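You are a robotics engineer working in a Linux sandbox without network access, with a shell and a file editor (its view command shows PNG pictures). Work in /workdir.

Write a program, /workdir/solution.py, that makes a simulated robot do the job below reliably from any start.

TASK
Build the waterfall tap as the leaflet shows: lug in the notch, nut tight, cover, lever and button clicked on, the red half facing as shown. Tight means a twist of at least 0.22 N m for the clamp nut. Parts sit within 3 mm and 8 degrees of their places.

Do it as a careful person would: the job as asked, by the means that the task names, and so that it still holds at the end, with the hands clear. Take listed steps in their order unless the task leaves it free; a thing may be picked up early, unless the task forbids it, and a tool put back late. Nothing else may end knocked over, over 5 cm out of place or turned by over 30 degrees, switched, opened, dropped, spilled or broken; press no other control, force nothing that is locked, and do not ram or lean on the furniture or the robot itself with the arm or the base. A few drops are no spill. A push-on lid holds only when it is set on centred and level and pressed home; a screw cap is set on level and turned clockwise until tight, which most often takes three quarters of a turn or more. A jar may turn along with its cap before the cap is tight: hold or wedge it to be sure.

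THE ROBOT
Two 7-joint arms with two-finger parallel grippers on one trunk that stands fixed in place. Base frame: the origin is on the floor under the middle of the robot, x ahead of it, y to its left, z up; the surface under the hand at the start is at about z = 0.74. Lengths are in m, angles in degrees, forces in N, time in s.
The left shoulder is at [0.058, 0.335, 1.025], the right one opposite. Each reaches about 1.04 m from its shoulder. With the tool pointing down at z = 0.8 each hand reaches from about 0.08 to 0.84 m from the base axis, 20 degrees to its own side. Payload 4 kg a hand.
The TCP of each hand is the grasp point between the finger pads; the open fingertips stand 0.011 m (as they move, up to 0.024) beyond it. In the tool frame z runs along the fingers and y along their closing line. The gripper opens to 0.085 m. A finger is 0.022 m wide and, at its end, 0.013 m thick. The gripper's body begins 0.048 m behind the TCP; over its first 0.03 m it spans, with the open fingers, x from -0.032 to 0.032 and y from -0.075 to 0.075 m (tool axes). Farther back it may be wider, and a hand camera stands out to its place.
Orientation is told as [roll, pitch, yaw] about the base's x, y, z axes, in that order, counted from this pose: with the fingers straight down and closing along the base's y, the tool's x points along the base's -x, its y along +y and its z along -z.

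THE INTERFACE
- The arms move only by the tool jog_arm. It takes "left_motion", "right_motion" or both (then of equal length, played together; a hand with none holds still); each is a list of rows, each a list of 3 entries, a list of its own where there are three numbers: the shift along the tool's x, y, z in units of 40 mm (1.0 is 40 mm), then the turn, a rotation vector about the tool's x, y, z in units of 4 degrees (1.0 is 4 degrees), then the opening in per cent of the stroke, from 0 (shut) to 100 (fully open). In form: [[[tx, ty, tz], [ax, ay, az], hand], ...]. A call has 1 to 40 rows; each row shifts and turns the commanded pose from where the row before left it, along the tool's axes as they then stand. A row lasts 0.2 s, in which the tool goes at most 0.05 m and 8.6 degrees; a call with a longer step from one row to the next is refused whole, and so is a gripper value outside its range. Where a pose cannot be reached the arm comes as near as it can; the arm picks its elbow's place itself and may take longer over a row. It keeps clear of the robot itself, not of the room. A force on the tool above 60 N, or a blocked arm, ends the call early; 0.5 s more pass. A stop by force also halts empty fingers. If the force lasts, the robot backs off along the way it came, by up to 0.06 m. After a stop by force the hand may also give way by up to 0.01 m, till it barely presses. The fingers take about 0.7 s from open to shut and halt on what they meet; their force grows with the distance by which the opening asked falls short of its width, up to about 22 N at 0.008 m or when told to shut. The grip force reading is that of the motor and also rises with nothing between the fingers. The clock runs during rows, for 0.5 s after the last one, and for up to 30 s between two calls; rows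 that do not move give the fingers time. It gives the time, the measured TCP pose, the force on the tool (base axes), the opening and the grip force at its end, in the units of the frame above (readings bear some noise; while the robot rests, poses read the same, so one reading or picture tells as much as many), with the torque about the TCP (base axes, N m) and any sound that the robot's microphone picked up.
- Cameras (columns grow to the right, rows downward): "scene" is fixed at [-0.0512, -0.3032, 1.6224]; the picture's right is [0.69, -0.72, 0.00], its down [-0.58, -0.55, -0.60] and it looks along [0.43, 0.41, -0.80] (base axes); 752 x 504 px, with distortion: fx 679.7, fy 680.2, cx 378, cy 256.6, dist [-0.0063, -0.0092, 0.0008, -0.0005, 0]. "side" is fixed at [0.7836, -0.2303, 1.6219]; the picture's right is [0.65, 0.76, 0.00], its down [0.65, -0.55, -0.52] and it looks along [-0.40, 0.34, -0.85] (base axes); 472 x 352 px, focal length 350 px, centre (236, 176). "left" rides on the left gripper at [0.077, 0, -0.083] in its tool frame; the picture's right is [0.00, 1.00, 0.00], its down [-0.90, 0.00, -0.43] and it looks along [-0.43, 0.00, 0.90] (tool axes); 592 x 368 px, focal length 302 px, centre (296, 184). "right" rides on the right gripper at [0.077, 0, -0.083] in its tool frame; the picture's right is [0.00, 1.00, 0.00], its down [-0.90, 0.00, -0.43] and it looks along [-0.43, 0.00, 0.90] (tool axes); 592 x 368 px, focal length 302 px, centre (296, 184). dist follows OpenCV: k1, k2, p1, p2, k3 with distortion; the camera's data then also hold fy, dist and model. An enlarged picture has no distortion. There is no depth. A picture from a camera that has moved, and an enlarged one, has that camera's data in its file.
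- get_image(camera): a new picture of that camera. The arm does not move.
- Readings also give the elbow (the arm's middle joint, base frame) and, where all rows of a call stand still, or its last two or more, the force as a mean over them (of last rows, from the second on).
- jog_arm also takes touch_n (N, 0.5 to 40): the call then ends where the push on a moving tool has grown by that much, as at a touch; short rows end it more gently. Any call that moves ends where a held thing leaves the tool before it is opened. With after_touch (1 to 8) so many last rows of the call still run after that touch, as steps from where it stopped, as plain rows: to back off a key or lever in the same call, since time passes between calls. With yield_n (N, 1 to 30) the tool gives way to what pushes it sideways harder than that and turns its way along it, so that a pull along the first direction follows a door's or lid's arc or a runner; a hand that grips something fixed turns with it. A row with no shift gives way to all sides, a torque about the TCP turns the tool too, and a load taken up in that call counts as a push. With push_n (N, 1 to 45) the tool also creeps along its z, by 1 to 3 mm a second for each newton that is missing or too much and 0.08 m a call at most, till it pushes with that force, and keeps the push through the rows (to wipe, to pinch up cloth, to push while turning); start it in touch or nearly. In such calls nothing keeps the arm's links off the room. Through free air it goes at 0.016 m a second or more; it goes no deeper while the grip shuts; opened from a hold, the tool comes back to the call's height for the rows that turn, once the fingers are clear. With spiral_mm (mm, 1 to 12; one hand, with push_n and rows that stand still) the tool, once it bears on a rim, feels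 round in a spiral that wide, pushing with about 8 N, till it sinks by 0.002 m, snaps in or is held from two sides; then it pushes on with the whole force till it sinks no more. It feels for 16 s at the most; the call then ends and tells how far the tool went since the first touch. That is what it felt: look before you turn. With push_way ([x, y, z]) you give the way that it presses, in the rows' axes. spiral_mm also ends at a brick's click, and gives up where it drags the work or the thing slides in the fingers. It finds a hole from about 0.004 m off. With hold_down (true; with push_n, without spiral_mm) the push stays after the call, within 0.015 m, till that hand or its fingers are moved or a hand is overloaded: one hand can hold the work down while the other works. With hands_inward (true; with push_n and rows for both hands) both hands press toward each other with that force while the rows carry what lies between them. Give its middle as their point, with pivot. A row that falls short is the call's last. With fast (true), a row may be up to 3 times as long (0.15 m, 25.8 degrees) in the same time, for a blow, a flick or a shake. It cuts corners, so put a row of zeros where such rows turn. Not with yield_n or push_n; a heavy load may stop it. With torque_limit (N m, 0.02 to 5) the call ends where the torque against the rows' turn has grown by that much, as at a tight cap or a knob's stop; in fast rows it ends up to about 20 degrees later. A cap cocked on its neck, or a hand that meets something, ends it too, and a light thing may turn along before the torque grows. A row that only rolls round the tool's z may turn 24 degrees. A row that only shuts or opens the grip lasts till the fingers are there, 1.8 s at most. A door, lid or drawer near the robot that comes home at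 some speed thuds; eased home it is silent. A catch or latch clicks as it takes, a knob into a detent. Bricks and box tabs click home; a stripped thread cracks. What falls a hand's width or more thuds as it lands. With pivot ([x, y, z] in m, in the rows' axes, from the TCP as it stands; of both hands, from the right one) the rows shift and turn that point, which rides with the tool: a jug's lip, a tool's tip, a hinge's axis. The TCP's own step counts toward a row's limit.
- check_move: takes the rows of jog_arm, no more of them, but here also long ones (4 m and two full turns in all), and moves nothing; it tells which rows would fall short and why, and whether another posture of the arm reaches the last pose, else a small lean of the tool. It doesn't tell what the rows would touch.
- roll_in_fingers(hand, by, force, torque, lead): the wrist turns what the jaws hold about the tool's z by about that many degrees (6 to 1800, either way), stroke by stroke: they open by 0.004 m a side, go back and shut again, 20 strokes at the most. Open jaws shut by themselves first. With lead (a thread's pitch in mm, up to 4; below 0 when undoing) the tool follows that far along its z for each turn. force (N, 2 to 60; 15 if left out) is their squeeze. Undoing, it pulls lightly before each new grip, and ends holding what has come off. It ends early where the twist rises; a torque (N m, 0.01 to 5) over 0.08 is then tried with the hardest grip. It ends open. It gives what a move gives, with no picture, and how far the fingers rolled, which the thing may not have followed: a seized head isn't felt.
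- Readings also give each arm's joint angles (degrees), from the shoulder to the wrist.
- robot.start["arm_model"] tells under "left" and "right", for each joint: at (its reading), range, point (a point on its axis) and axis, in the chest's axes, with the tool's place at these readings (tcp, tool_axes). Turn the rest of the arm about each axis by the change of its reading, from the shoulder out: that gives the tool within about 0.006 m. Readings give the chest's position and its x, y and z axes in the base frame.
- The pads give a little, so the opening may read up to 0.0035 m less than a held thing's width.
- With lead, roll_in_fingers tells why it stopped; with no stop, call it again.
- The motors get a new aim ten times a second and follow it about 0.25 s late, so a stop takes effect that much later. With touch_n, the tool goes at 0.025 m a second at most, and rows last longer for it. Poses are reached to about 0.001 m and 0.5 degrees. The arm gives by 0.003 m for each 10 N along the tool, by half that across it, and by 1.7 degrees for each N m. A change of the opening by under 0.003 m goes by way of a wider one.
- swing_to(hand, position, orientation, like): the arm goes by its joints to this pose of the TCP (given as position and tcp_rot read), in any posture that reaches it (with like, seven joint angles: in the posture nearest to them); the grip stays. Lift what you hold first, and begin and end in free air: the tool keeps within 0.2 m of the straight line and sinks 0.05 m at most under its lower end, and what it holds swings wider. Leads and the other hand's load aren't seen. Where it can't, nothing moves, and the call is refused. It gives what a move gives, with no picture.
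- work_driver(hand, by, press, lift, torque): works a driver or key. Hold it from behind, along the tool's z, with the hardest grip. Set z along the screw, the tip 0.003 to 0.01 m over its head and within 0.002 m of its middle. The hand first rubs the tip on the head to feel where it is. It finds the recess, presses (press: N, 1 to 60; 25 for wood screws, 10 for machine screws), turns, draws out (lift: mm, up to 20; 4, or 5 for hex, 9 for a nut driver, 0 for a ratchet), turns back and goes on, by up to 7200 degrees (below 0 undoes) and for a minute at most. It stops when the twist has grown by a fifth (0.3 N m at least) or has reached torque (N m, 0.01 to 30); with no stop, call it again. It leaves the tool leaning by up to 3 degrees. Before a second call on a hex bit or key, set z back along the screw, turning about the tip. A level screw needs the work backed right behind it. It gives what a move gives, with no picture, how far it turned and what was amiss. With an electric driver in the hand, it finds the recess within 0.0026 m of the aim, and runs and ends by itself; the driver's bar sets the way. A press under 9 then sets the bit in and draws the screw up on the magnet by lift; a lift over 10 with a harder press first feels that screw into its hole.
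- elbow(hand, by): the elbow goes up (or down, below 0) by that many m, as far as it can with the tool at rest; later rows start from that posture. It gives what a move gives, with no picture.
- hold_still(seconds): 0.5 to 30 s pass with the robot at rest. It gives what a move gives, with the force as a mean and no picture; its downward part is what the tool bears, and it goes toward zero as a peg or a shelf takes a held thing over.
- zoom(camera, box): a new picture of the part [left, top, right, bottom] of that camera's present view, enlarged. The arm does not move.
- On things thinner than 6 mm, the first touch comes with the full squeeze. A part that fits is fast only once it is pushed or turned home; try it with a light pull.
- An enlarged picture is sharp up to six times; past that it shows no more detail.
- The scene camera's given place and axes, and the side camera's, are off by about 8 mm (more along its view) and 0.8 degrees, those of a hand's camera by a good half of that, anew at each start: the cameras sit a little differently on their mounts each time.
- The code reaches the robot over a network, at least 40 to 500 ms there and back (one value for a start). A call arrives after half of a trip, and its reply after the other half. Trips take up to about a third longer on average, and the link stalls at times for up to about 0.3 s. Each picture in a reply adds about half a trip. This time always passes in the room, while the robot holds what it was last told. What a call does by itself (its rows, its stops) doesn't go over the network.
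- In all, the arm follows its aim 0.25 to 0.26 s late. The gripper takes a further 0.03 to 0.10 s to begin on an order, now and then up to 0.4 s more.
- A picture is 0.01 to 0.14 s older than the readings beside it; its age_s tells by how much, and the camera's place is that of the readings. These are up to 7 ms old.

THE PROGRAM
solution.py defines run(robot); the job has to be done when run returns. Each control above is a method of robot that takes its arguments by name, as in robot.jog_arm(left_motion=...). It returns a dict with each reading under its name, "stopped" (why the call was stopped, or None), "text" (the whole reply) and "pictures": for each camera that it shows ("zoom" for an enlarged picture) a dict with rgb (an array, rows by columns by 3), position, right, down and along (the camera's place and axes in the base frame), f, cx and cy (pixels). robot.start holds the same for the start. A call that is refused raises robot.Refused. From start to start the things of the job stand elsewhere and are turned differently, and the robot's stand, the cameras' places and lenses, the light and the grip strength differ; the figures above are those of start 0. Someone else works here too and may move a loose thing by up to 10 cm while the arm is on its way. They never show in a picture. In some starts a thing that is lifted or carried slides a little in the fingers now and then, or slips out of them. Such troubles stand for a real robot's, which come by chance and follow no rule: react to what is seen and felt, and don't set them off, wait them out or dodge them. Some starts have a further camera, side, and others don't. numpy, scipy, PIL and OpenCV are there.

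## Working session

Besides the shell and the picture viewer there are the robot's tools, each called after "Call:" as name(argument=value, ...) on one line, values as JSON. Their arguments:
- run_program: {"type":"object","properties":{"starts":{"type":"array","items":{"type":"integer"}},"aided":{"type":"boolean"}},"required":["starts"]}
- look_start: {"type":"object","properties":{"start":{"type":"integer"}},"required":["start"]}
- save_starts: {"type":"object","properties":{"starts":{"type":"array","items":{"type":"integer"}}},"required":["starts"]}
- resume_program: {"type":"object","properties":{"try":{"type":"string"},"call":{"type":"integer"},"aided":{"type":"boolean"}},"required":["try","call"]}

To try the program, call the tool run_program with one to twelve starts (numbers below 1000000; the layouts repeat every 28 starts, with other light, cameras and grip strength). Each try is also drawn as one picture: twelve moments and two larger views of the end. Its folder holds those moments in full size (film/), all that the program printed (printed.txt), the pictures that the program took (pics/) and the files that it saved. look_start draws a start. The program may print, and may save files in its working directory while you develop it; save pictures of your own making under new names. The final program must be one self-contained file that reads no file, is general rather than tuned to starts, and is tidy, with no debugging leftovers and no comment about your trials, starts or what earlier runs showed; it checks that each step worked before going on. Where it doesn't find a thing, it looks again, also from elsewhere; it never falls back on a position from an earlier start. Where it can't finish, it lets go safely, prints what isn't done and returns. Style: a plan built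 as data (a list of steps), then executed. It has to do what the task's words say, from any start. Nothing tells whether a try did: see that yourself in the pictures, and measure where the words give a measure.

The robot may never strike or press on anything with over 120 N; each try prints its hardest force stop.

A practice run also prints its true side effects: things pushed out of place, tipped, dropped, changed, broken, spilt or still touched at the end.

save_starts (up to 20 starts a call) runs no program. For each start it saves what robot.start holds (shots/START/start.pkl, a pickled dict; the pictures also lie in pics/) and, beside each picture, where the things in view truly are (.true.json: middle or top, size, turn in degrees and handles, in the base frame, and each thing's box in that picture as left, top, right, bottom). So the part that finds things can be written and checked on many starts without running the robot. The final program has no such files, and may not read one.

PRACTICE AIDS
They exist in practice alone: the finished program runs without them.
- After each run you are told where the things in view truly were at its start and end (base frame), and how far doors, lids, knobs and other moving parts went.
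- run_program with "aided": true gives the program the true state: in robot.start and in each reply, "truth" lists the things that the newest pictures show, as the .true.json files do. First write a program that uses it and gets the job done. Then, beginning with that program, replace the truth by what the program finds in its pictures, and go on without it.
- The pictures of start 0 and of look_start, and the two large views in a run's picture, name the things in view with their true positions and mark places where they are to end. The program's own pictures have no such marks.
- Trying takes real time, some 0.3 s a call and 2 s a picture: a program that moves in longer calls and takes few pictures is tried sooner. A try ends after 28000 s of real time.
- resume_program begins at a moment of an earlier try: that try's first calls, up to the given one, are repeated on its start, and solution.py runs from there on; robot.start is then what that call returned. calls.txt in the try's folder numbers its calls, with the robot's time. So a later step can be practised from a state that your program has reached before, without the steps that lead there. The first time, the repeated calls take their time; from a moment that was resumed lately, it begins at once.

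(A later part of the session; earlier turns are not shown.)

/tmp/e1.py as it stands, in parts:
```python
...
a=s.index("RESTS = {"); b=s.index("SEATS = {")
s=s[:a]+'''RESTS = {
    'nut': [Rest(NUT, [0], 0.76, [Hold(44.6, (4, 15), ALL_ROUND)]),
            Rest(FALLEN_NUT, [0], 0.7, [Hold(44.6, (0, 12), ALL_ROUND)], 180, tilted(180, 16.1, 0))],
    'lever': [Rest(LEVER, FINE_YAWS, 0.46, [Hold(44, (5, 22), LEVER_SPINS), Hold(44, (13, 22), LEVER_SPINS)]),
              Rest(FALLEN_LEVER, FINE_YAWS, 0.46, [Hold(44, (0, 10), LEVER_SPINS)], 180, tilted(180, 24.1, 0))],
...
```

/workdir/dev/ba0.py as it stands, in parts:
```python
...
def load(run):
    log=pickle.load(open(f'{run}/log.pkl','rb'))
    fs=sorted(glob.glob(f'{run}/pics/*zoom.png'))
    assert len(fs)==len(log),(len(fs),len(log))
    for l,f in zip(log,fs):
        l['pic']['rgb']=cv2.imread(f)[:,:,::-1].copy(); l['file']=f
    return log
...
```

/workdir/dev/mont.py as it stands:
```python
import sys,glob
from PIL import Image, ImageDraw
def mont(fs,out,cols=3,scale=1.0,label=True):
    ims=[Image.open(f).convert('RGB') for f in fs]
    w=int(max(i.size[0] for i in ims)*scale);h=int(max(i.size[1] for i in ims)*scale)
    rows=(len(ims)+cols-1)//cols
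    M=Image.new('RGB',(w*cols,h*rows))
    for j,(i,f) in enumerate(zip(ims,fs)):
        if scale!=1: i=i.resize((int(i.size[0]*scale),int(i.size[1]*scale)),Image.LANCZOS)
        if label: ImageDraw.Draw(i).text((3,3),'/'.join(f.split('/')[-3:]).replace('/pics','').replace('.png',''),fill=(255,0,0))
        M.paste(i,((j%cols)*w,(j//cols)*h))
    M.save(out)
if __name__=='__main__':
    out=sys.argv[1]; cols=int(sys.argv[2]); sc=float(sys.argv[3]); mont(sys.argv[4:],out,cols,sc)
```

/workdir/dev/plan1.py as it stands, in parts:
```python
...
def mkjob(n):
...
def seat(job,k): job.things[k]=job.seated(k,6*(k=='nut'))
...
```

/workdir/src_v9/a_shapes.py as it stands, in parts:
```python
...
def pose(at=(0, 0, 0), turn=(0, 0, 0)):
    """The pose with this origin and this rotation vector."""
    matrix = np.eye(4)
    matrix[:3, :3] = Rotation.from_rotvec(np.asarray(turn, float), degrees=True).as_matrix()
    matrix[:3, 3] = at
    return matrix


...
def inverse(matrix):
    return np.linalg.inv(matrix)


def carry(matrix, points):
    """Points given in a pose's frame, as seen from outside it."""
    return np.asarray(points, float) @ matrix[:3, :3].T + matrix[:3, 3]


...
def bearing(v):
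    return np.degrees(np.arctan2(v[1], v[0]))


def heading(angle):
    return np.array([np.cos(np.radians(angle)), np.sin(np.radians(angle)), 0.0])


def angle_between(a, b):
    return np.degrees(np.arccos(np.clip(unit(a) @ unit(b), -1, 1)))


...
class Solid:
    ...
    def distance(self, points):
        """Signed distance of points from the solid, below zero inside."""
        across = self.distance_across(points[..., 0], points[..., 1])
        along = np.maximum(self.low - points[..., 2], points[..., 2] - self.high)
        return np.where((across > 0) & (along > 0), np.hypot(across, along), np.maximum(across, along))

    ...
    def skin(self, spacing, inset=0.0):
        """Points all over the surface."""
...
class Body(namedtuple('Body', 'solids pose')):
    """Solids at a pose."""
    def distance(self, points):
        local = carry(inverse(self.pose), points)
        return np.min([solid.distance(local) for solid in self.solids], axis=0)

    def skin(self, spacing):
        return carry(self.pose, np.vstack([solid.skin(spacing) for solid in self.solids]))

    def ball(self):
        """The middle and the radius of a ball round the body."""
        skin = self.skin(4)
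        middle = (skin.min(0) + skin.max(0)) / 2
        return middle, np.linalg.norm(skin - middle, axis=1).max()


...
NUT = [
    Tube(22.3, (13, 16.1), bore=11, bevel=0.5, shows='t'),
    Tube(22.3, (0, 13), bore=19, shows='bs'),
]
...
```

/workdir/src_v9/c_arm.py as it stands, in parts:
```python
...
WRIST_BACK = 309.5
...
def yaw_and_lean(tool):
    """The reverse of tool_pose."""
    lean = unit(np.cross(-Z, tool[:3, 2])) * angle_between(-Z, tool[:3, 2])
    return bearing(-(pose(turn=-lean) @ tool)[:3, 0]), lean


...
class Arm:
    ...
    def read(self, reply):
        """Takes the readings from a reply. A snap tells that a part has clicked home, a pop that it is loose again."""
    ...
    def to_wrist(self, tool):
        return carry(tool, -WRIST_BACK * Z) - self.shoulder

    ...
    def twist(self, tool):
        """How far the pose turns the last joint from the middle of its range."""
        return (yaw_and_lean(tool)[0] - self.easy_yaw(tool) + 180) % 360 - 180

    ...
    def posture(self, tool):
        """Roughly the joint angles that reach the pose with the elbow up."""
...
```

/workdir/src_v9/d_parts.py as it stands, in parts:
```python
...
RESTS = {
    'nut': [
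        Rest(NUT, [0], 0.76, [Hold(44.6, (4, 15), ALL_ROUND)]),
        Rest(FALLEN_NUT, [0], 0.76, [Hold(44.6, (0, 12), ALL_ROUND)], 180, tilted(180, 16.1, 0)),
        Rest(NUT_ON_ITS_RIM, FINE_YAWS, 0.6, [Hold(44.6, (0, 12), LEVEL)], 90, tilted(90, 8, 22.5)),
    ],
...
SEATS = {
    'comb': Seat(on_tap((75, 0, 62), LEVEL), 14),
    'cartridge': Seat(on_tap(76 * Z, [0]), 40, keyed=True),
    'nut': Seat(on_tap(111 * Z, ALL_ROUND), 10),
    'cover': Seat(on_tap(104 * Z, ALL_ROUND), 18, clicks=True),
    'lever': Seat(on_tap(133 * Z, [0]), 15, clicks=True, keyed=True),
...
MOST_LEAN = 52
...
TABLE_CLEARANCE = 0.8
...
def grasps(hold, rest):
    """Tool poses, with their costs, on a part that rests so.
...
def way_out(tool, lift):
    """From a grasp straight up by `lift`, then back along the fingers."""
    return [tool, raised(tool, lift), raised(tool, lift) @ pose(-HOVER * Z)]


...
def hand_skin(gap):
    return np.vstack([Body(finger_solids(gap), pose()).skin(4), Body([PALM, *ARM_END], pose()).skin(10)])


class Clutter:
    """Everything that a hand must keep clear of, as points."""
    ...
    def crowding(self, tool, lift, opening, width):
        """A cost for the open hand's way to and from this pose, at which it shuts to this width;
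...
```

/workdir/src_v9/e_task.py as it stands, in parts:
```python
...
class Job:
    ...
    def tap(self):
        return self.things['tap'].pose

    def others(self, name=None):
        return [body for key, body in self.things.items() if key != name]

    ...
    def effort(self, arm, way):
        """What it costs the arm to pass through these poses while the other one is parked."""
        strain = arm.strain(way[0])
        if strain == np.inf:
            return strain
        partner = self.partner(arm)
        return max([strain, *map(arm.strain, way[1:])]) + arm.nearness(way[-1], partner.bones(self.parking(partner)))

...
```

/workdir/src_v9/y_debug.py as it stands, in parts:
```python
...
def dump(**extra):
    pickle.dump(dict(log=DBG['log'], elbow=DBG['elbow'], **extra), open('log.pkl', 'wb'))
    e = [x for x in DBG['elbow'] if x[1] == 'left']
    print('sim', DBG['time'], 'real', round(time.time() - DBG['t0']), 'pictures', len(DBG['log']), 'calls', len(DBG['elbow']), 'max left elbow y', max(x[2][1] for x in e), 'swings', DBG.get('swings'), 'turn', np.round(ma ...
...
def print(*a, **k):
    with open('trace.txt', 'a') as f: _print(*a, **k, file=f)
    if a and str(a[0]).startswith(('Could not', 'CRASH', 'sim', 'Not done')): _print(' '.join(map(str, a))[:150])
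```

View /workdir/v/m1.png

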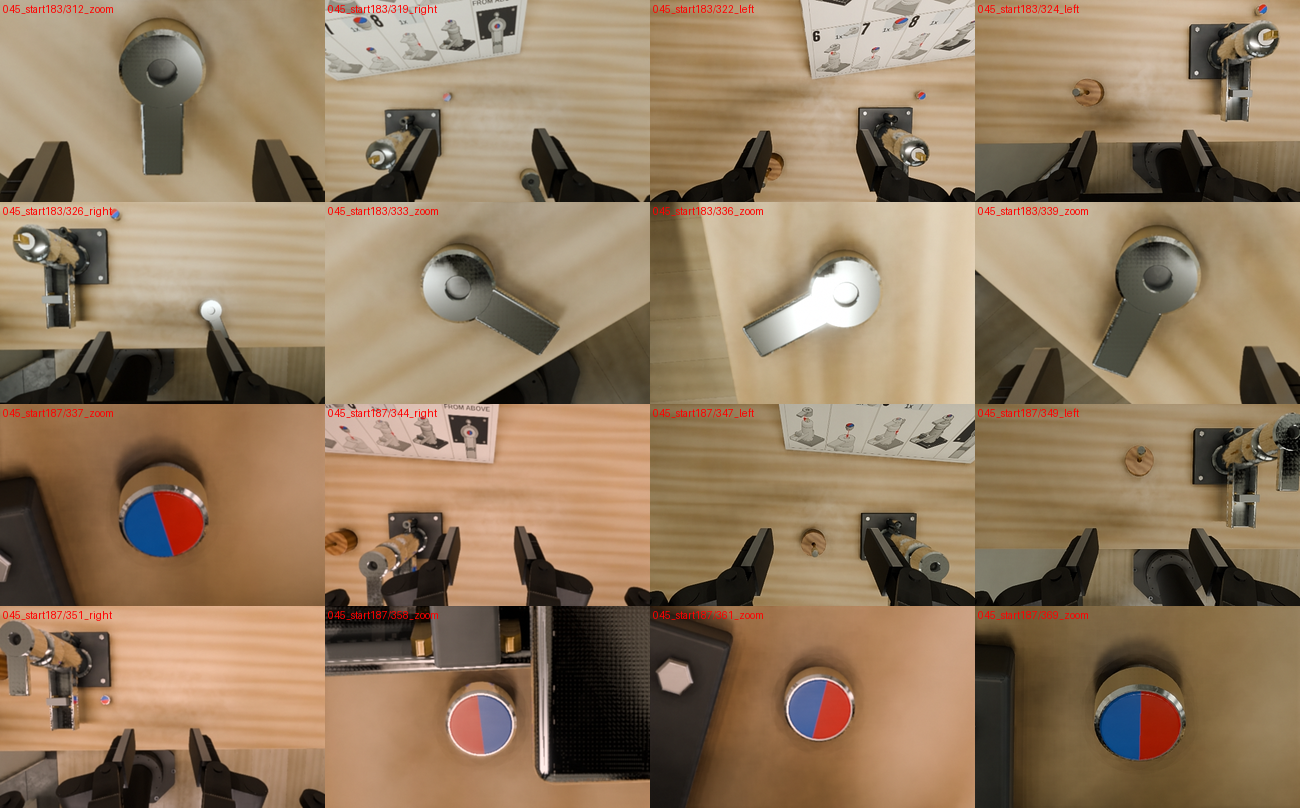

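```bash
cd /workdir && cat dev/leaf2.py dev/h_leaf.py | head -60; ls v | head -50; ls shots | tr '\n' ' '
```

```text
exec(open('dev/lib.py').read())
def one(r):
    try: D=pickle.load(open(r+'/log.pkl','rb'))
    except Exception: return
    if 'leaflet' not in D.get('things',{}): return
    P=D['things']['leaflet']; out=[]
    for y,z in ((87.5,68),(-167,82)):
        c=carry(P,(0,y,z)); best=None
        for l in D['log']:
            pic=l['pic']; C=pose(to_mm(pic['position'])); C[:3,:3]=np.array([pic[k] for k in('right','down','along')]).T
            loc=carry(inverse(C),c); uv=np.array([pic['cx'],pic['cy']])+pic['f']*loc[:2]/loc[2]
            s=pic['f']/loc[2]*max(0,unit(c-C[:3,3])@P[:3,0])
            if loc[2]>0 and (uv>15).all() and (uv<(577,353)).all() and in_sight(c[None],C[:3,3],[Body(hand_solids(l['gap']),l['tool'])],lambda far:far-SIGHT_STEPS[22:]).all() and (best is None or s>best[0]): best=s,l,C
        im=np.zeros((120,120,3),np.uint8)
        if best:
            s,l,C=best; pic=l['pic']; gy,gz=np.meshgrid(y+np.arange(30,-30,-0.5),z+np.arange(30,-30,-0.5)); loc=carry(inverse(C),carry(P,np.dstack([0*gy,gy,gz])))
            im=cv2.remap(cv2.imdecode(l['png'],1),(np.array([pic['cx'],pic['cy']])+pic['f']*loc[...,:2]/loc[...,2:]).astype('f4'),None,cv2.INTER_CUBIC)[...,::-1].copy()
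        out.append(im)
    n=int(r.split('start')[1]); return n%28,n,cv2.putText(np.hstack(out),f'{n%28} ({n})',(3,14),0,.5,(0,120,0),2)
from multiprocessing import Pool
R={}
for o in Pool(2).map(one,[r for n in '024 025 026 027 028 029 030 031'.split() for r in runs(n)],1):
    if o: R[o[:2]]=o[2]
print(len(R),sorted(set(range(28))-{k[0] for k in R}))
sheet([R[k] for k in sorted(R)],8)

def leaf(job):
    t = [x for x in job.robot.start['truth'] if x['name'] == 'leaflet']
    if not t:
        for a in job.arms: a.move(pose(turn=0*Y) @ about(a.aim[:3, 3], -25 * Y) @ a.aim); a.look()
        t = [DBG['truth']['leaflet']]
    t = t[0]; c = to_mm(t['centre'])
    arm = job.arms[int(c[1] < 0)]
    P = pose(c * [1, 1, 0], (t['yaw'] + 90) * Z) @ pose(-96.5 * X) @ pose(turn=LEAFLET_LEAN * Y)
    at = np.array([min(c[0] - 300, 480), arm.aim[1, 3], 320])
    arm.move(tool_pose(at, 180 + 0.6 * bearing(c - at), -28 * Y))
    gy, gz = np.meshgrid(np.arange(215, -215, -0.5), np.arange(320, 0, -0.5))
    pts = carry(P, np.dstack([0 * gy, gy, gz])); out = np.zeros(gy.shape + (3,), np.uint8)
    for y in (-105, 105):
        for z in (80, 240):
            v = arm.look(carry(P, (0, y, z)), 105); rgb = cv2.imdecode(DBG['log'][-1]['png'], 1)
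            uv = v.project(pts).astype(np.float32); m = (np.sign(gy + .1) == np.sign(y)) & ((gz > 160) == (z > 160))
            out[m] = cv2.remap(rgb, uv, None, cv2.INTER_LINEAR)[m]
    cv2.imwrite('leaf.png', out[..., ::-1])
PLAN = [Step('leaf', leaf)]
a.png
b.png
f_button.png
f_cartridge.png
f_comb.png
f_cover.png
f_lever.png
f_nut.png
f_rod.png
m1.png
m2.png
o1.txt
o2.txt
r11.png
r2.png
r4.png
scenes0.png
scenes12.png
scenes18.png
scenes24.png
scenes6.png
0 1 10 11 12 13 14 15 16 17 18 19 2 20 21 22 23 24 25 26 27 3 4 5 6 7 8 9 
```

Call:
run_program(starts=[194,195,196,197,198,199,200,201,202,203,204,205], aided=false)

```text
start 194: the program ran to its end; ended at 1662 s after 659 calls; force stops 0; side effects: none; picture: runs/046_start194/film.png
truly, at the start (base frame, m): flow comb middle [0.571, 0.122, 0.753], turned -154.0 degrees; tap cartridge middle [0.465, 0.243, 0.775], turned 43.0 degrees; pop-up rod middle [0.384, 0.123, 0.79], turned -64.0 degrees; clamp nut middle [0.347, -0.073, 0.748], turned -89.0 degrees; dome cover middle [0.432, -0.173, 0.753], turned -107.0 degrees; mixer lever middle [0.601, -0.169, 0.752], turned 169.0 degrees; red and blue index button middle [0.398, 0.038, 0.747], turned -54.0 degrees; rod stand middle [0.383, 0.124, 0.756], turned -64.0 degrees
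truly, at the end (base frame, m): flow comb middle [0.38, -0.03, 0.815], turned 90.0 degrees; tap cartridge middle [0.453, -0.03, 0.851], turned -90.0 degrees; pop-up rod middle [0.498, -0.03, 0.8], turned -168.0 degrees; clamp nut middle [0.455, -0.03, 0.853], turned -119.0 degrees; dome cover middle [0.455, -0.03, 0.857], turned 81.0 degrees; mixer lever middle [0.433, -0.03, 0.885], turned -91.0 degrees; red and blue index button middle [0.455, -0.03, 0.899], turned -90.0 degrees; rod stand middle [0.383, 0.124, 0.756], turned -64.0 degrees
Could not set the comb into the spout: stopped in row 16 (left hand): the held thing left the tool; the commanded pose is now the measured one
Could not click the cover on: stopped in row 8 (left hand): the held thing left the tool; the commanded pose is now the measured one
Could not click the button in: the fingers missed the button

start 195: the program ran to its end; ended at 1093 s after 429 calls; force stops 0; side effects: none; picture: runs/046_start195/film.png
truly, at the start (base frame, m): flow comb middle [0.556, 0.063, 0.753], turned 66.0 degrees; tap cartridge middle [0.547, -0.008, 0.775], turned 19.0 degrees; pop-up rod middle [0.522, 0.143, 0.79], turned -121.0 degrees; clamp nut middle [0.609, -0.139, 0.748], turned -162.0 degrees; dome cover middle [0.37, -0.188, 0.753], turned 164.0 degrees; mixer lever middle [0.522, -0.286, 0.752], turned -8.0 degrees; red and blue index button middle [0.357, -0.129, 0.747], turned -179.0 degrees; rod stand middle [0.522, 0.145, 0.756], turned -121.0 degrees
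truly, at the end (base frame, m): flow comb middle [0.43, -0.13, 0.815], turned 90.0 degrees; tap cartridge middle [0.504, -0.13, 0.851], turned -89.0 degrees; pop-up rod middle [0.547, -0.131, 0.8], turned 133.0 degrees; clamp nut middle [0.505, -0.13, 0.853], turned -112.0 degrees; dome cover middle [0.505, -0.13, 0.857], turned 164.0 degrees; mixer lever middle [0.483, -0.13, 0.885], turned -90.0 degrees; red and blue index button middle [0.505, -0.13, 0.899], turned -89.0 degrees; rod stand middle [0.522, 0.145, 0.756], turned -121.0 degrees
Could not click the button in: the fingers missed the button

start 196: the program ran to its end; ended at 1064 s after 453 calls; force stops 0; side effects: none; picture: runs/046_start196/film.png
truly, at the start (base frame, m): flow comb middle [0.295, 0.2, 0.753], turned 92.0 degrees; tap cartridge middle [0.467, 0.247, 0.775], turned -143.0 degrees; pop-up rod middle [0.356, 0.142, 0.79], turned -96.0 degrees; clamp nut middle [0.461, 0.133, 0.748], turned 142.0 degrees; dome cover middle [0.345, -0.045, 0.753], turned -2.0 degrees; mixer lever middle [0.366, -0.18, 0.752], turned -74.0 degrees; red and blue index button middle [0.589, -0.237, 0.747], turned 7.0 degrees; rod stand middle [0.356, 0.143, 0.756], turned -96.0 degrees; leaflet middle [0.719, 0.07, 0.873], turned -96.0 degrees
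truly, at the end (base frame, m): flow comb middle [0.38, 0.02, 0.815], turned 90.0 degrees; tap cartridge middle [0.453, 0.02, 0.851], turned -92.0 degrees; pop-up rod middle [0.497, 0.019, 0.8], turned 9.0 degrees; clamp nut middle [0.455, 0.02, 0.853], turned 80.0 degrees; dome cover middle [0.455, 0.02, 0.857], turned -9.0 degrees; mixer lever middle [0.433, 0.02, 0.885], turned -91.0 degrees; red and blue index button middle [0.455, 0.02, 0.899], turned -90.0 degrees; rod stand middle [0.357, 0.142, 0.756], turned -96.0 degrees
Could not click the cover on: stopped in row 3 (left hand): the held thing left the tool; the commanded pose is now the measured one
Could not click the cover on: the fingers missed the cover

start 197: the program ran to its end; ended at 894 s after 373 calls; force stops 0; side effects: none; picture: runs/046_start197/film.png
truly, at the start (base frame, m): flow comb middle [0.454, 0.184, 0.753], turned -122.0 degrees; tap cartridge middle [0.358, 0.172, 0.775], turned -72.0 degrees; pop-up rod middle [0.549, 0.177, 0.79], turned -104.0 degrees; clamp nut middle [0.43, 0.114, 0.748], turned 6.0 degrees; dome cover middle [0.523, -0.148, 0.753], turned -103.0 degrees; mixer lever middle [0.384, -0.165, 0.752], turned 101.0 degrees; red and blue index button middle [0.462, -0.073, 0.747], turned 63.0 degrees; rod stand middle [0.549, 0.179, 0.756], turned -104.0 degrees
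truly, at the end (base frame, m): flow comb middle [0.38, 0.019, 0.815], turned -90.0 degrees; tap cartridge middle [0.453, 0.019, 0.851], turned -91.0 degrees; pop-up rod middle [0.497, 0.02, 0.8], turned 1.0 degrees; clamp nut middle [0.455, 0.02, 0.853], turned -116.0 degrees; dome cover middle [0.455, 0.02, 0.857], turned -43.0 degrees; mixer lever middle [0.433, 0.019, 0.885], turned -90.0 degrees; red and blue index button middle [0.455, 0.019, 0.899], turned -90.0 degrees; rod stand middle [0.549, 0.179, 0.756], turned -104.0 degrees

start 198: the program ran to its end; ended at 1043 s after 377 calls; force stops 0; side effects: none; picture: runs/046_start198/film.png
truly, at the start (base frame, m): flow comb middle [0.523, 0.096, 0.753], turned 20.0 degrees; tap cartridge middle [0.639, -0.076, 0.775], turned 74.0 degrees; pop-up rod middle [0.425, 0.127, 0.79], turned -95.0 degrees; clamp nut middle [0.664, 0.221, 0.748], turned -82.0 degrees; dome cover middle [0.447, -0.066, 0.753], turned -172.0 degrees; mixer lever middle [0.54, -0.064, 0.752], turned -152.0 degrees; red and blue index button middle [0.38, -0.039, 0.747], turned -78.0 degrees; rod stand middle [0.425, 0.128, 0.756], turned -95.0 degrees
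truly, at the end (base frame, m): flow comb middle [0.43, 0.02, 0.815], turned -90.0 degrees; tap cartridge middle [0.503, 0.019, 0.851], turned -90.0 degrees; pop-up rod middle [0.547, 0.02, 0.8], turned 160.0 degrees; clamp nut middle [0.505, 0.02, 0.853], turned -22.0 degrees; dome cover middle [0.505, 0.02, 0.857], turned -172.0 degrees; mixer lever middle [0.483, 0.019, 0.885], turned -90.0 degrees; red and blue index button middle [0.505, 0.019, 0.899], turned -89.0 degrees; rod stand middle [0.425, 0.127, 0.756], turned -95.0 degrees

start 199: the program ran to its end; ended at 876 s after 379 calls; force stops 0; side effects: none; picture: runs/046_start199/film.png
truly, at the start (base frame, m): flow comb middle [0.511, 0.281, 0.753], turned 79.0 degrees; tap cartridge middle [0.287, -0.094, 0.775], turned -87.0 degrees; pop-up rod middle [0.318, 0.062, 0.79], turned -90.0 degrees; clamp nut middle [0.374, 0.143, 0.748], turned 65.0 degrees; dome cover middle [0.52, -0.272, 0.753], turned 160.0 degrees; mixer lever middle [0.473, 0.099, 0.752], turned -77.0 degrees; red and blue index button middle [0.294, -0.182, 0.747], turned -72.0 degrees; leaflet middle [0.665, 0.084, 0.873], turned -95.0 degrees; rod stand middle [0.317, 0.063, 0.756], turned -90.0 degrees
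truly, at the end (base frame, m): flow comb middle [0.33, -0.03, 0.815], turned 90.0 degrees; tap cartridge middle [0.403, -0.03, 0.851], turned -92.0 degrees; pop-up rod middle [0.447, -0.03, 0.8], turned 166.0 degrees; clamp nut middle [0.405, -0.03, 0.853], turned 140.0 degrees; dome cover middle [0.405, -0.03, 0.857], turned -170.0 degrees; mixer lever middle [0.383, -0.031, 0.885], turned -88.0 degrees; red and blue index button middle [0.405, -0.03, 0.899], turned -90.0 degrees; rod stand middle [0.318, 0.063, 0.756], turned -90.0 degrees

start 200: the program ran to its end; ended at 1072 s after 385 calls; force stops 0; side effects: none; picture: runs/046_start200/film.png
truly, at the start (base frame, m): flow comb middle [0.504, 0.114, 0.753], turned 106.0 degrees; tap cartridge middle [0.337, -0.251, 0.775], turned -144.0 degrees; pop-up rod middle [0.453, 0.193, 0.79], turned -120.0 degrees; clamp nut middle [0.329, 0.072, 0.748], turned -159.0 degrees; dome cover middle [0.36, -0.167, 0.753], turned -118.0 degrees; mixer lever middle [0.53, -0.252, 0.752], turned -145.0 degrees; red and blue index button middle [0.336, 0.169, 0.747], turned 45.0 degrees; rod stand middle [0.453, 0.195, 0.756], turned -120.0 degrees; leaflet middle [0.712, 0.072, 0.873], turned -84.0 degrees
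truly, at the end (base frame, m): flow comb middle [0.329, -0.03, 0.815], turned 90.0 degrees; tap cartridge middle [0.403, -0.03, 0.851], turned -91.0 degrees; pop-up rod middle [0.447, -0.03, 0.8], turned -30.0 degrees; clamp nut middle [0.405, -0.03, 0.853], turned 109.0 degrees; dome cover middle [0.405, -0.03, 0.857], turned -134.0 degrees; mixer lever middle [0.382, -0.03, 0.885], turned -90.0 degrees; red and blue index button middle [0.404, -0.03, 0.899], turned -91.0 degrees; rod stand middle [0.455, 0.195, 0.756], turned -120.0 degrees

start 201: the program ran to its end; ended at 988 s after 402 calls; force stops 0; side effects: none; picture: runs/046_start201/film.png
truly, at the start (base frame, m): flow comb middle [0.442, 0.205, 0.753], turned -121.0 degrees; tap cartridge middle [0.409, 0.133, 0.775], turned 15.0 degrees; pop-up rod middle [0.335, 0.117, 0.79], turned -114.0 degrees; clamp nut middle [0.339, 0.274, 0.748], turned 59.0 degrees; dome cover middle [0.367, -0.185, 0.753], turned 10.0 degrees; mixer lever middle [0.448, -0.287, 0.752], turned -51.0 degrees; red and blue index button middle [0.394, -0.095, 0.747], turned -58.0 degrees; rod stand middle [0.335, 0.119, 0.756], turned -114.0 degrees; leaflet middle [0.734, 0.147, 0.873], turned -99.0 degrees
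truly, at the end (base frame, m): flow comb middle [0.329, 0.02, 0.815], turned -90.0 degrees; tap cartridge middle [0.403, 0.021, 0.851], turned -90.0 degrees; pop-up rod middle [0.447, 0.02, 0.8], turned 142.0 degrees; clamp nut middle [0.405, 0.02, 0.853], turned -60.0 degrees; dome cover middle [0.405, 0.02, 0.857], turned -20.0 degrees; mixer lever middle [0.383, 0.021, 0.885], turned -90.0 degrees; red and blue index button middle [0.405, 0.021, 0.899], turned -90.0 degrees; rod stand middle [0.335, 0.118, 0.756], turned -114.0 degrees

start 202: the program ran to its end; ended at 981 s after 419 calls; force stops 0; side effects: none; picture: runs/046_start202/film.png
truly, at the start (base frame, m): flow comb middle [0.414, -0.017, 0.753], turned 1.0 degrees; tap cartridge middle [0.533, 0.311, 0.775], turned 109.0 degrees; pop-up rod middle [0.682, 0.245, 0.79], turned -71.0 degrees; clamp nut middle [0.529, 0.194, 0.748], turned 179.0 degrees; dome cover middle [0.468, -0.105, 0.753], turned -5.0 degrees; mixer lever middle [0.52, -0.193, 0.752], turned -112.0 degrees; red and blue index button middle [0.694, -0.202, 0.747], turned 130.0 degrees; rod stand middle [0.681, 0.247, 0.756], turned -71.0 degrees
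truly, at the end (base frame, m): flow comb middle [0.48, 0.02, 0.815], turned -90.0 degrees; tap cartridge middle [0.553, 0.019, 0.851], turned -93.0 degrees; pop-up rod middle [0.597, 0.019, 0.8], turned -10.0 degrees; clamp nut middle [0.555, 0.02, 0.853], turned 149.0 degrees; dome cover middle [0.555, 0.02, 0.857], turned 20.0 degrees; mixer lever middle [0.533, 0.019, 0.885], turned -90.0 degrees; red and blue index button middle [0.555, 0.019, 0.899], turned -90.0 degrees
Could not set the nut on: the fingers missed the nut

start 203: the program ran to its end; ended at 1358 s after 502 calls; force stops 0; side effects: none; picture: runs/046_start203/film.png
truly, at the start (base frame, m): flow comb middle [0.39, 0.101, 0.753], turned -109.0 degrees; tap cartridge middle [0.559, 0.338, 0.775], turned -171.0 degrees; pop-up rod middle [0.487, 0.163, 0.79], turned -86.0 degrees; clamp nut middle [0.366, 0.235, 0.748], turned 104.0 degrees; dome cover middle [0.544, 0.022, 0.753], turned 61.0 degrees; mixer lever middle [0.418, -0.112, 0.752], turned -55.0 degrees; red and blue index button middle [0.317, 0.029, 0.747], turned -79.0 degrees; rod stand middle [0.486, 0.164, 0.756], turned -86.0 degrees; leaflet middle [0.785, -0.002, 0.873], turned -74.0 degrees
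truly, at the end (base frame, m): flow comb middle [0.38, 0.02, 0.815], turned -90.0 degrees; tap cartridge middle [0.454, 0.02, 0.851], turned -91.0 degrees; pop-up rod middle [0.498, 0.019, 0.8], turned 4.0 degrees; clamp nut middle [0.455, 0.02, 0.853], turned 117.0 degrees; dome cover middle [0.455, 0.02, 0.857], turned -14.0 degrees; mixer lever middle [0.433, 0.021, 0.885], turned -91.0 degrees; red and blue index button middle [0.455, 0.02, 0.899], turned -90.0 degrees; rod stand middle [0.486, 0.164, 0.756], turned -86.0 degrees
Could not set the comb into the spout: stopped in row 8 (right hand): the held thing left the tool; the commanded pose is now the measured one
Could not set the cartridge in, lug in the notch: stopped in row 11 (left hand): the held thing left the tool; the commanded pose is now the measured one

start 204: the program ran to its end; ended at 859 s after 320 calls; force stops 0; side effects: none; picture: runs/046_start204/film.png
truly, at the start (base frame, m): flow comb middle [0.399, -0.05, 0.753], turned -118.0 degrees; tap cartridge middle [0.308, -0.222, 0.775], turned -143.0 degrees; pop-up rod middle [0.446, 0.119, 0.79], turned -91.0 degrees; clamp nut middle [0.277, -0.09, 0.748], turned 27.0 degrees; dome cover middle [0.513, -0.038, 0.753], turned -125.0 degrees; mixer lever middle [0.486, -0.368, 0.752], turned -4.0 degrees; red and blue index button middle [0.479, -0.102, 0.747], turned 123.0 degrees; rod stand middle [0.445, 0.12, 0.756], turned -91.0 degrees; leaflet middle [0.718, -0.246, 0.873], turned -99.0 degrees
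truly, at the end (base frame, m): flow comb middle [0.33, -0.13, 0.815], turned 91.0 degrees; tap cartridge middle [0.29, -0.201, 0.756], turned -137.0 degrees; pop-up rod middle [0.446, 0.119, 0.79], turned -91.0 degrees; clamp nut middle [0.365, -0.35, 0.748], turned -93.0 degrees; dome cover middle [0.513, -0.038, 0.753], turned -125.0 degrees; mixer lever middle [0.486, -0.368, 0.752], turned -4.0 degrees; red and blue index button middle [0.479, -0.102, 0.747], turned 123.0 degrees; rod stand middle [0.445, 0.12, 0.756], turned -91.0 degrees
Could not set the comb into the spout: stopped in row 8 (right hand): the held thing left the tool; the commanded pose is now the measured one
Could not set the cartridge in, lug in the notch: stopped in row 8 (left hand): the held thing left the tool; the commanded pose is now the measured one
Could not set the cartridge in, lug in the notch: the fingers missed the cartridge
Could not set the cartridge in, lug in the notch: no grasp reaches the cartridge
Could not set the cartridge in, lug in the notch: no grasp reaches the cartridge
Could not set the cartridge in, lug in the notch: no grasp reaches the cartridge
Could not set the cartridge in, lug in the notch: no grasp reaches the cartridge
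Could not set the cartridge in, lug in the notch: no grasp reaches the cartridge
Could not set the cartridge in, lug in the notch: no grasp reaches the cartridge
Not done: set the cartridge in, lug in the notch; set the nut on; tighten the nut; click the cover on; keep the button within reach; click the lever on; click the button in; face the red half to the left, as seen from the spout; set the rod into its guide; take the hands clear

start 205: the program ran to its end; ended at 1038 s after 398 calls; force stops 0; side effects: none; picture: runs/046_start205/film.png
truly, at the start (base frame, m): flow comb middle [0.501, 0.126, 0.753], turned 78.0 degrees; tap cartridge middle [0.403, -0.014, 0.775], turned -180.0 degrees; pop-up rod middle [0.589, 0.133, 0.79], turned -64.0 degrees; clamp nut middle [0.363, 0.058, 0.748], turned -143.0 degrees; dome cover middle [0.428, -0.202, 0.753], turned 146.0 degrees; mixer lever middle [0.603, 0.022, 0.752], turned -147.0 degrees; red and blue index button middle [0.514, 0.036, 0.747], turned -40.0 degrees; rod stand middle [0.588, 0.134, 0.756], turned -64.0 degrees
truly, at the end (base frame, m): flow comb middle [0.43, -0.081, 0.815], turned 90.0 degrees; tap cartridge middle [0.504, -0.08, 0.851], turned -91.0 degrees; pop-up rod middle [0.547, -0.08, 0.8], turned 40.0 degrees; clamp nut middle [0.505, -0.08, 0.853], turned -176.0 degrees; dome cover middle [0.505, -0.08, 0.857], turned -169.0 degrees; mixer lever middle [0.483, -0.08, 0.885], turned -90.0 degrees; red and blue index button middle [0.505, -0.08, 0.899], turned -90.0 degrees
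Could not click the lever on: stopped in row 3 (right hand): the force on the tool changed by as much as was asked; the commanded pose now lies on the row's line, as far along as the tool got
```

```bash
cd /workdir && P=runs/046_start204/pics && ls $P | grep png | tail -32 | tr '\n' ' ' && python3 dev/mont.py v/m1.png 4 0.55 $(ls $P/*.png | tail -24)
```

```text
167_right.png 169_left.png 175_zoom.png 182_zoom.png 190_zoom.png 207_zoom.png 208_zoom.png 216_zoom.png 217_zoom.png 221_zoom.png 222_zoom.png 230_zoom.png 251_left.png 254_right.png 256_right.png 258_left.png 267_zoom.png 272_zoom.png 275_zoom.png 277_zoom.png 285_zoom.png 299_left.png 302_right.png 304_right.png 306_left.png 311_zoom.png 317_zoom.png 319_zoom.png 321_zoom.png 325_zoom.png 349_zoom.png 351_zoom.png 
```

View /workdir/v/m1.png

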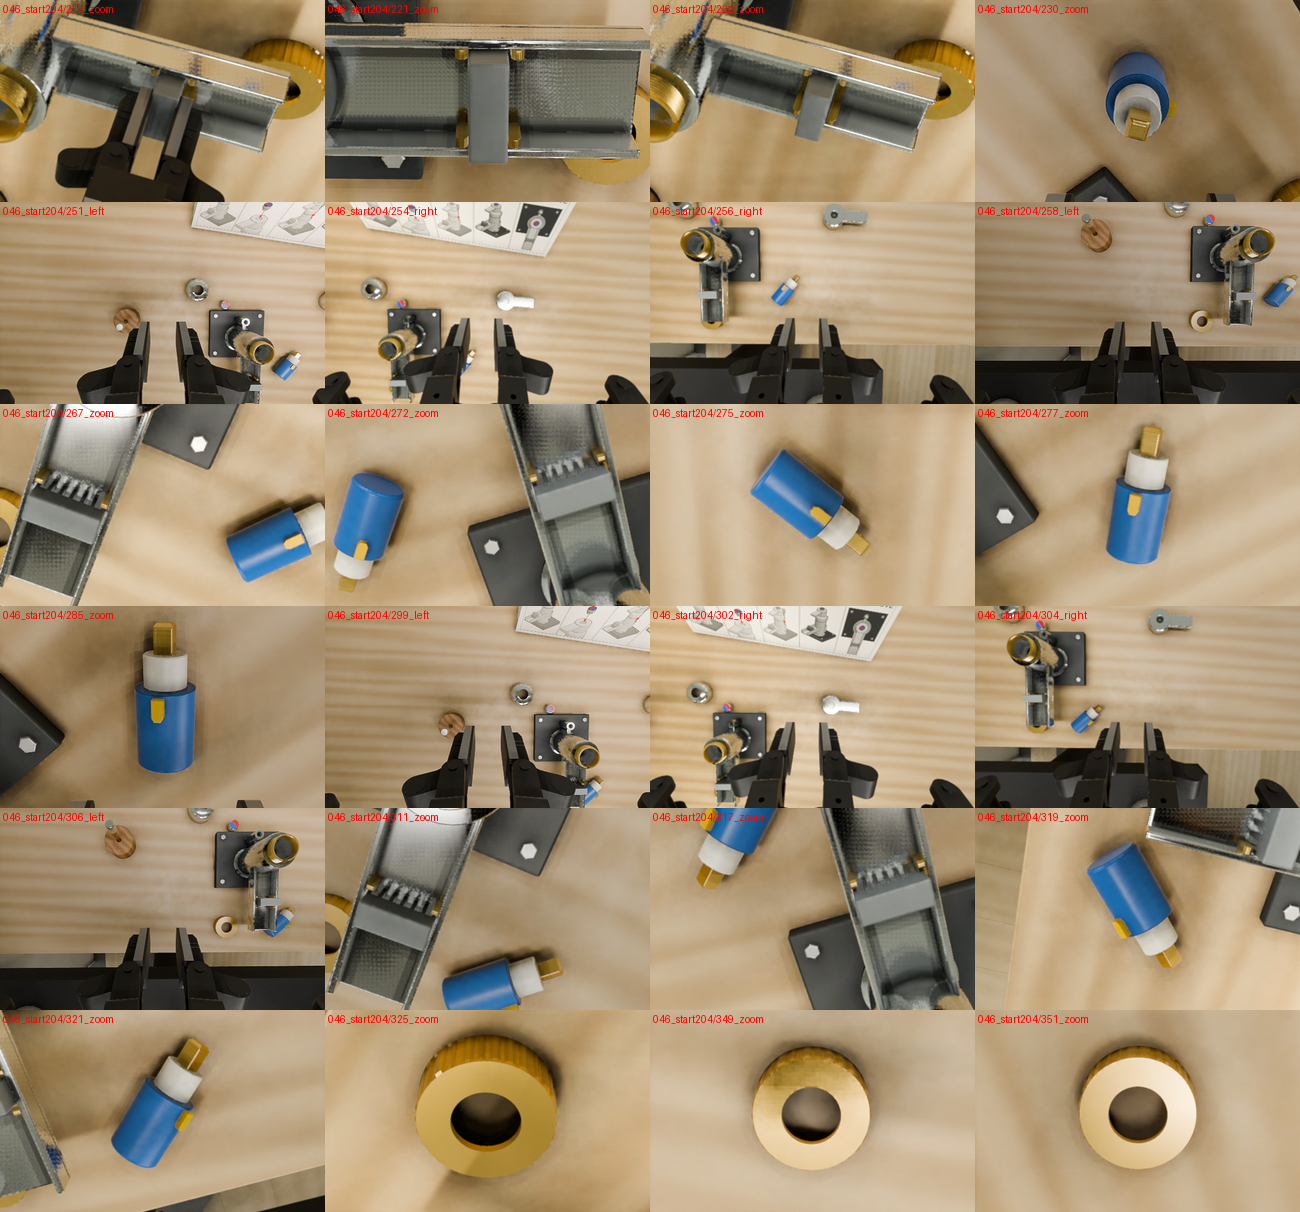

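```bash
cd /workdir && export OMP_NUM_THREADS=1 OPENBLAS_NUM_THREADS=1 && cat > dev/why3.py <<'EOF'
import sys; sys.argv=['x']
exec(open('dev/plan1.py').read().split("if __name__")[0])
job=mkjob(8); seat(job,'comb')
job.things['nut']=Body(NUT,pose((365,-350,0)))
rest=RESTS['cartridge'][1]; job.rests['cartridge']=rest
place=pose((290,-201,0),-47*Z)@pose(-10.5*X)@rest.pose; job.things['cartridge']=Body(rest.solids,place)
print(job.tap[:3,3],place.round(2))
cl=Clutter(job.others('cartridge'))
def reason(a,tool):
    L=np.linalg.norm(a.to_wrist(tool)); w=carry(tool,-WRIST_BACK*Z); p=a.posture(tool)
    return f"len{L:.0f} x{w[0]:.0f} tw{a.twist(tool):.0f} flex{p[5]:.0f} turn{p[6]:.0f}"
for hold in rest.holds:
    for cost,g in sorted(grasps(hold,rest),key=first):
        for spin in hold.spins:
            t=place@hold.axes@pose(turn=spin*Z)@g
            if angle_between(t[:3,2],-Z)>55: continue
            cr=cl.crowding(t,16,hold.width+8,hold.width)
            way=way_out(t,16)
            eff=[round(job.effort(a,way),1) for a in job.arms]
            if cr<np.inf and abs(g[0,3])>0 and cost<9: print(spin,round(cost,1),'lean',yaw_and_lean(t)[1].round(),'crowd',round(cr,1),eff,[reason(a,t) for a in job.arms])
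EOF
python3 dev/why3.py 2>&1 | sed 's/np.float64//g' | awk 'NR<7 || NR%3==0' | head -70
```

```text
[ 405.2 -130.5   -0.3] [[   0.     0.7    0.7  265.8]
 [  -0.     0.7   -0.7 -175. ]
 [  -1.     0.     0.    15. ]
 [   0.     0.     0.     1. ]]
205 2.0 lean [ 17. -18.   0.] crowd 0.9 [inf, inf] ['len629 x175 tw44 flex71 turn-54', 'len131 x175 tw-83 flex59 turn90']
25 2.2 lean [ 17. -18.   0.] crowd 0.9 [inf, inf] ['len629 x175 tw-136 flex71 turn126', 'len131 x175 tw97 flex59 turn270']
```

```bash
cd /workdir && export OMP_NUM_THREADS=1 OPENBLAS_NUM_THREADS=1 && cat > dev/mc.py <<'EOF'
import sys; ARGS=sys.argv[1:]; sys.argv=['x']
exec(open('dev/plan1.py').read().split("if __name__")[0])
from collections import Counter
def scene(n,name,k,seed):
    job=mkjob(n); rng=np.random.default_rng([n,k,seed,len(name),ord(name[2])])
    for p in SEATS:
        if p==name: break
        seat(job,p)
    rest=RESTS[name][k]; home=job.things[name].pose[:3,3]*[1,1,0]
    for _ in range(200):
        at=job.tap[:3,3]*[1,1,0]+rng.uniform(40,140)*heading(rng.uniform(0,360)) if seed%4==0 else home+np.r_[rng.normal(0,38,2),0]
        b=Body(rest.solids,pose(at,rng.uniform(0,360)*Z)@rest.pose); sk=b.skin(3)
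        if at[0]>job.tap[0,3]-175 and min(o.distance(sk).min() for o in job.others(name))>0.5 and carry(inverse(job.things['leaflet'].pose),at)[0]<0: break
    job.things[name],job.rests[name]=b,rest
    return job
def feasible(job,name):
    rest,place=job.rests[name],job.things[name].pose; cl=Clutter(job.others(name)); C=Counter()
    for r,hold in enumerate(rest.holds):
        for cost,g in sorted(grasps(hold,rest),key=first):
            for spin in hold.spins:
                t=place@hold.axes@pose(turn=spin*Z)@g
                if angle_between(t[:3,2],-Z)>MOST_LEAN+3 or carry(t,hand_skin(hold.width))[:,2].min()<TABLE_CLEARANCE: continue
                way=way_out(t,16)
                if min(job.effort(a,way) for a in job.arms)==np.inf: C['arm']+=1; continue
                if cl.crowding(t,16,hold.width+8,hold.width)<np.inf: return r,cost
                C['room']+=1
    return None,dict(C)
def one(arg):
    n,name,k,seed=arg; job=scene(*arg); r,c=feasible(job,name); b=job.things[name]; sk=b.skin(3)
    d={q:round(o.distance(sk).min()) for q,o in job.things.items() if q!=name and o.distance(sk).min()<45}
    return arg,r,c,(b.ball()[0][:2]-job.tap[:2,3]).round(),round(bearing(b.pose[:3,2])),d,round(job.tap[0,3])
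if __name__=='__main__':
    from multiprocessing import Pool
    jobs=[(n,name,k,s) for name in (ARGS[0].split(',') if ARGS[0]!='all' else SEATS) for k,r in enumerate(RESTS[name]) if r.holds and (r.tilt or name!='rod') for n in range(28) for s in [n+28*i for i in range(int(ARGS[1]))]]
    if len(ARGS)>2: jobs=[o[0] for o in pickle.load(open(ARGS[2],'rb')) if o[1] is None and o[0] in jobs]
    out=Pool(2).map(one,jobs,4)
    if len(ARGS)<3: pickle.dump(out,open('dev/mc.pkl','wb'))
    T={}
    for o in out: T.setdefault(o[0][1:3],Counter())[o[1]]+=1
    for k,v in T.items(): print(k,dict(v))
EOF
time timeout 570 python3 dev/mc.py all 2
```

```text
real	9m30.027s
user	0m0.800s
sys	0m0.107s
```

```bash
cd /workdir; pkill -f dev/mc.py; ls; wc -l solution.py src/*; python3 dev/build.py /tmp/check.py no src/a_shapes.py src/b_vision.py src/c_arm.py src/d_parts.py src/e_task.py; cmp /tmp/check.py solution.py && echo same
```

```text
dev
pics
runs
shots
solution.py
src
src_v1
src_v2
src_v3
src_v4
src_v5
src_v6
src_v7
src_v8
src_v9
start0
v
  1829 solution.py
   327 src/a_shapes.py
   325 src/b_vision.py
   262 src/c_arm.py
   256 src/d_parts.py
   697 src/e_task.py
    81 src/y_debug.py
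  3777 total
same
```

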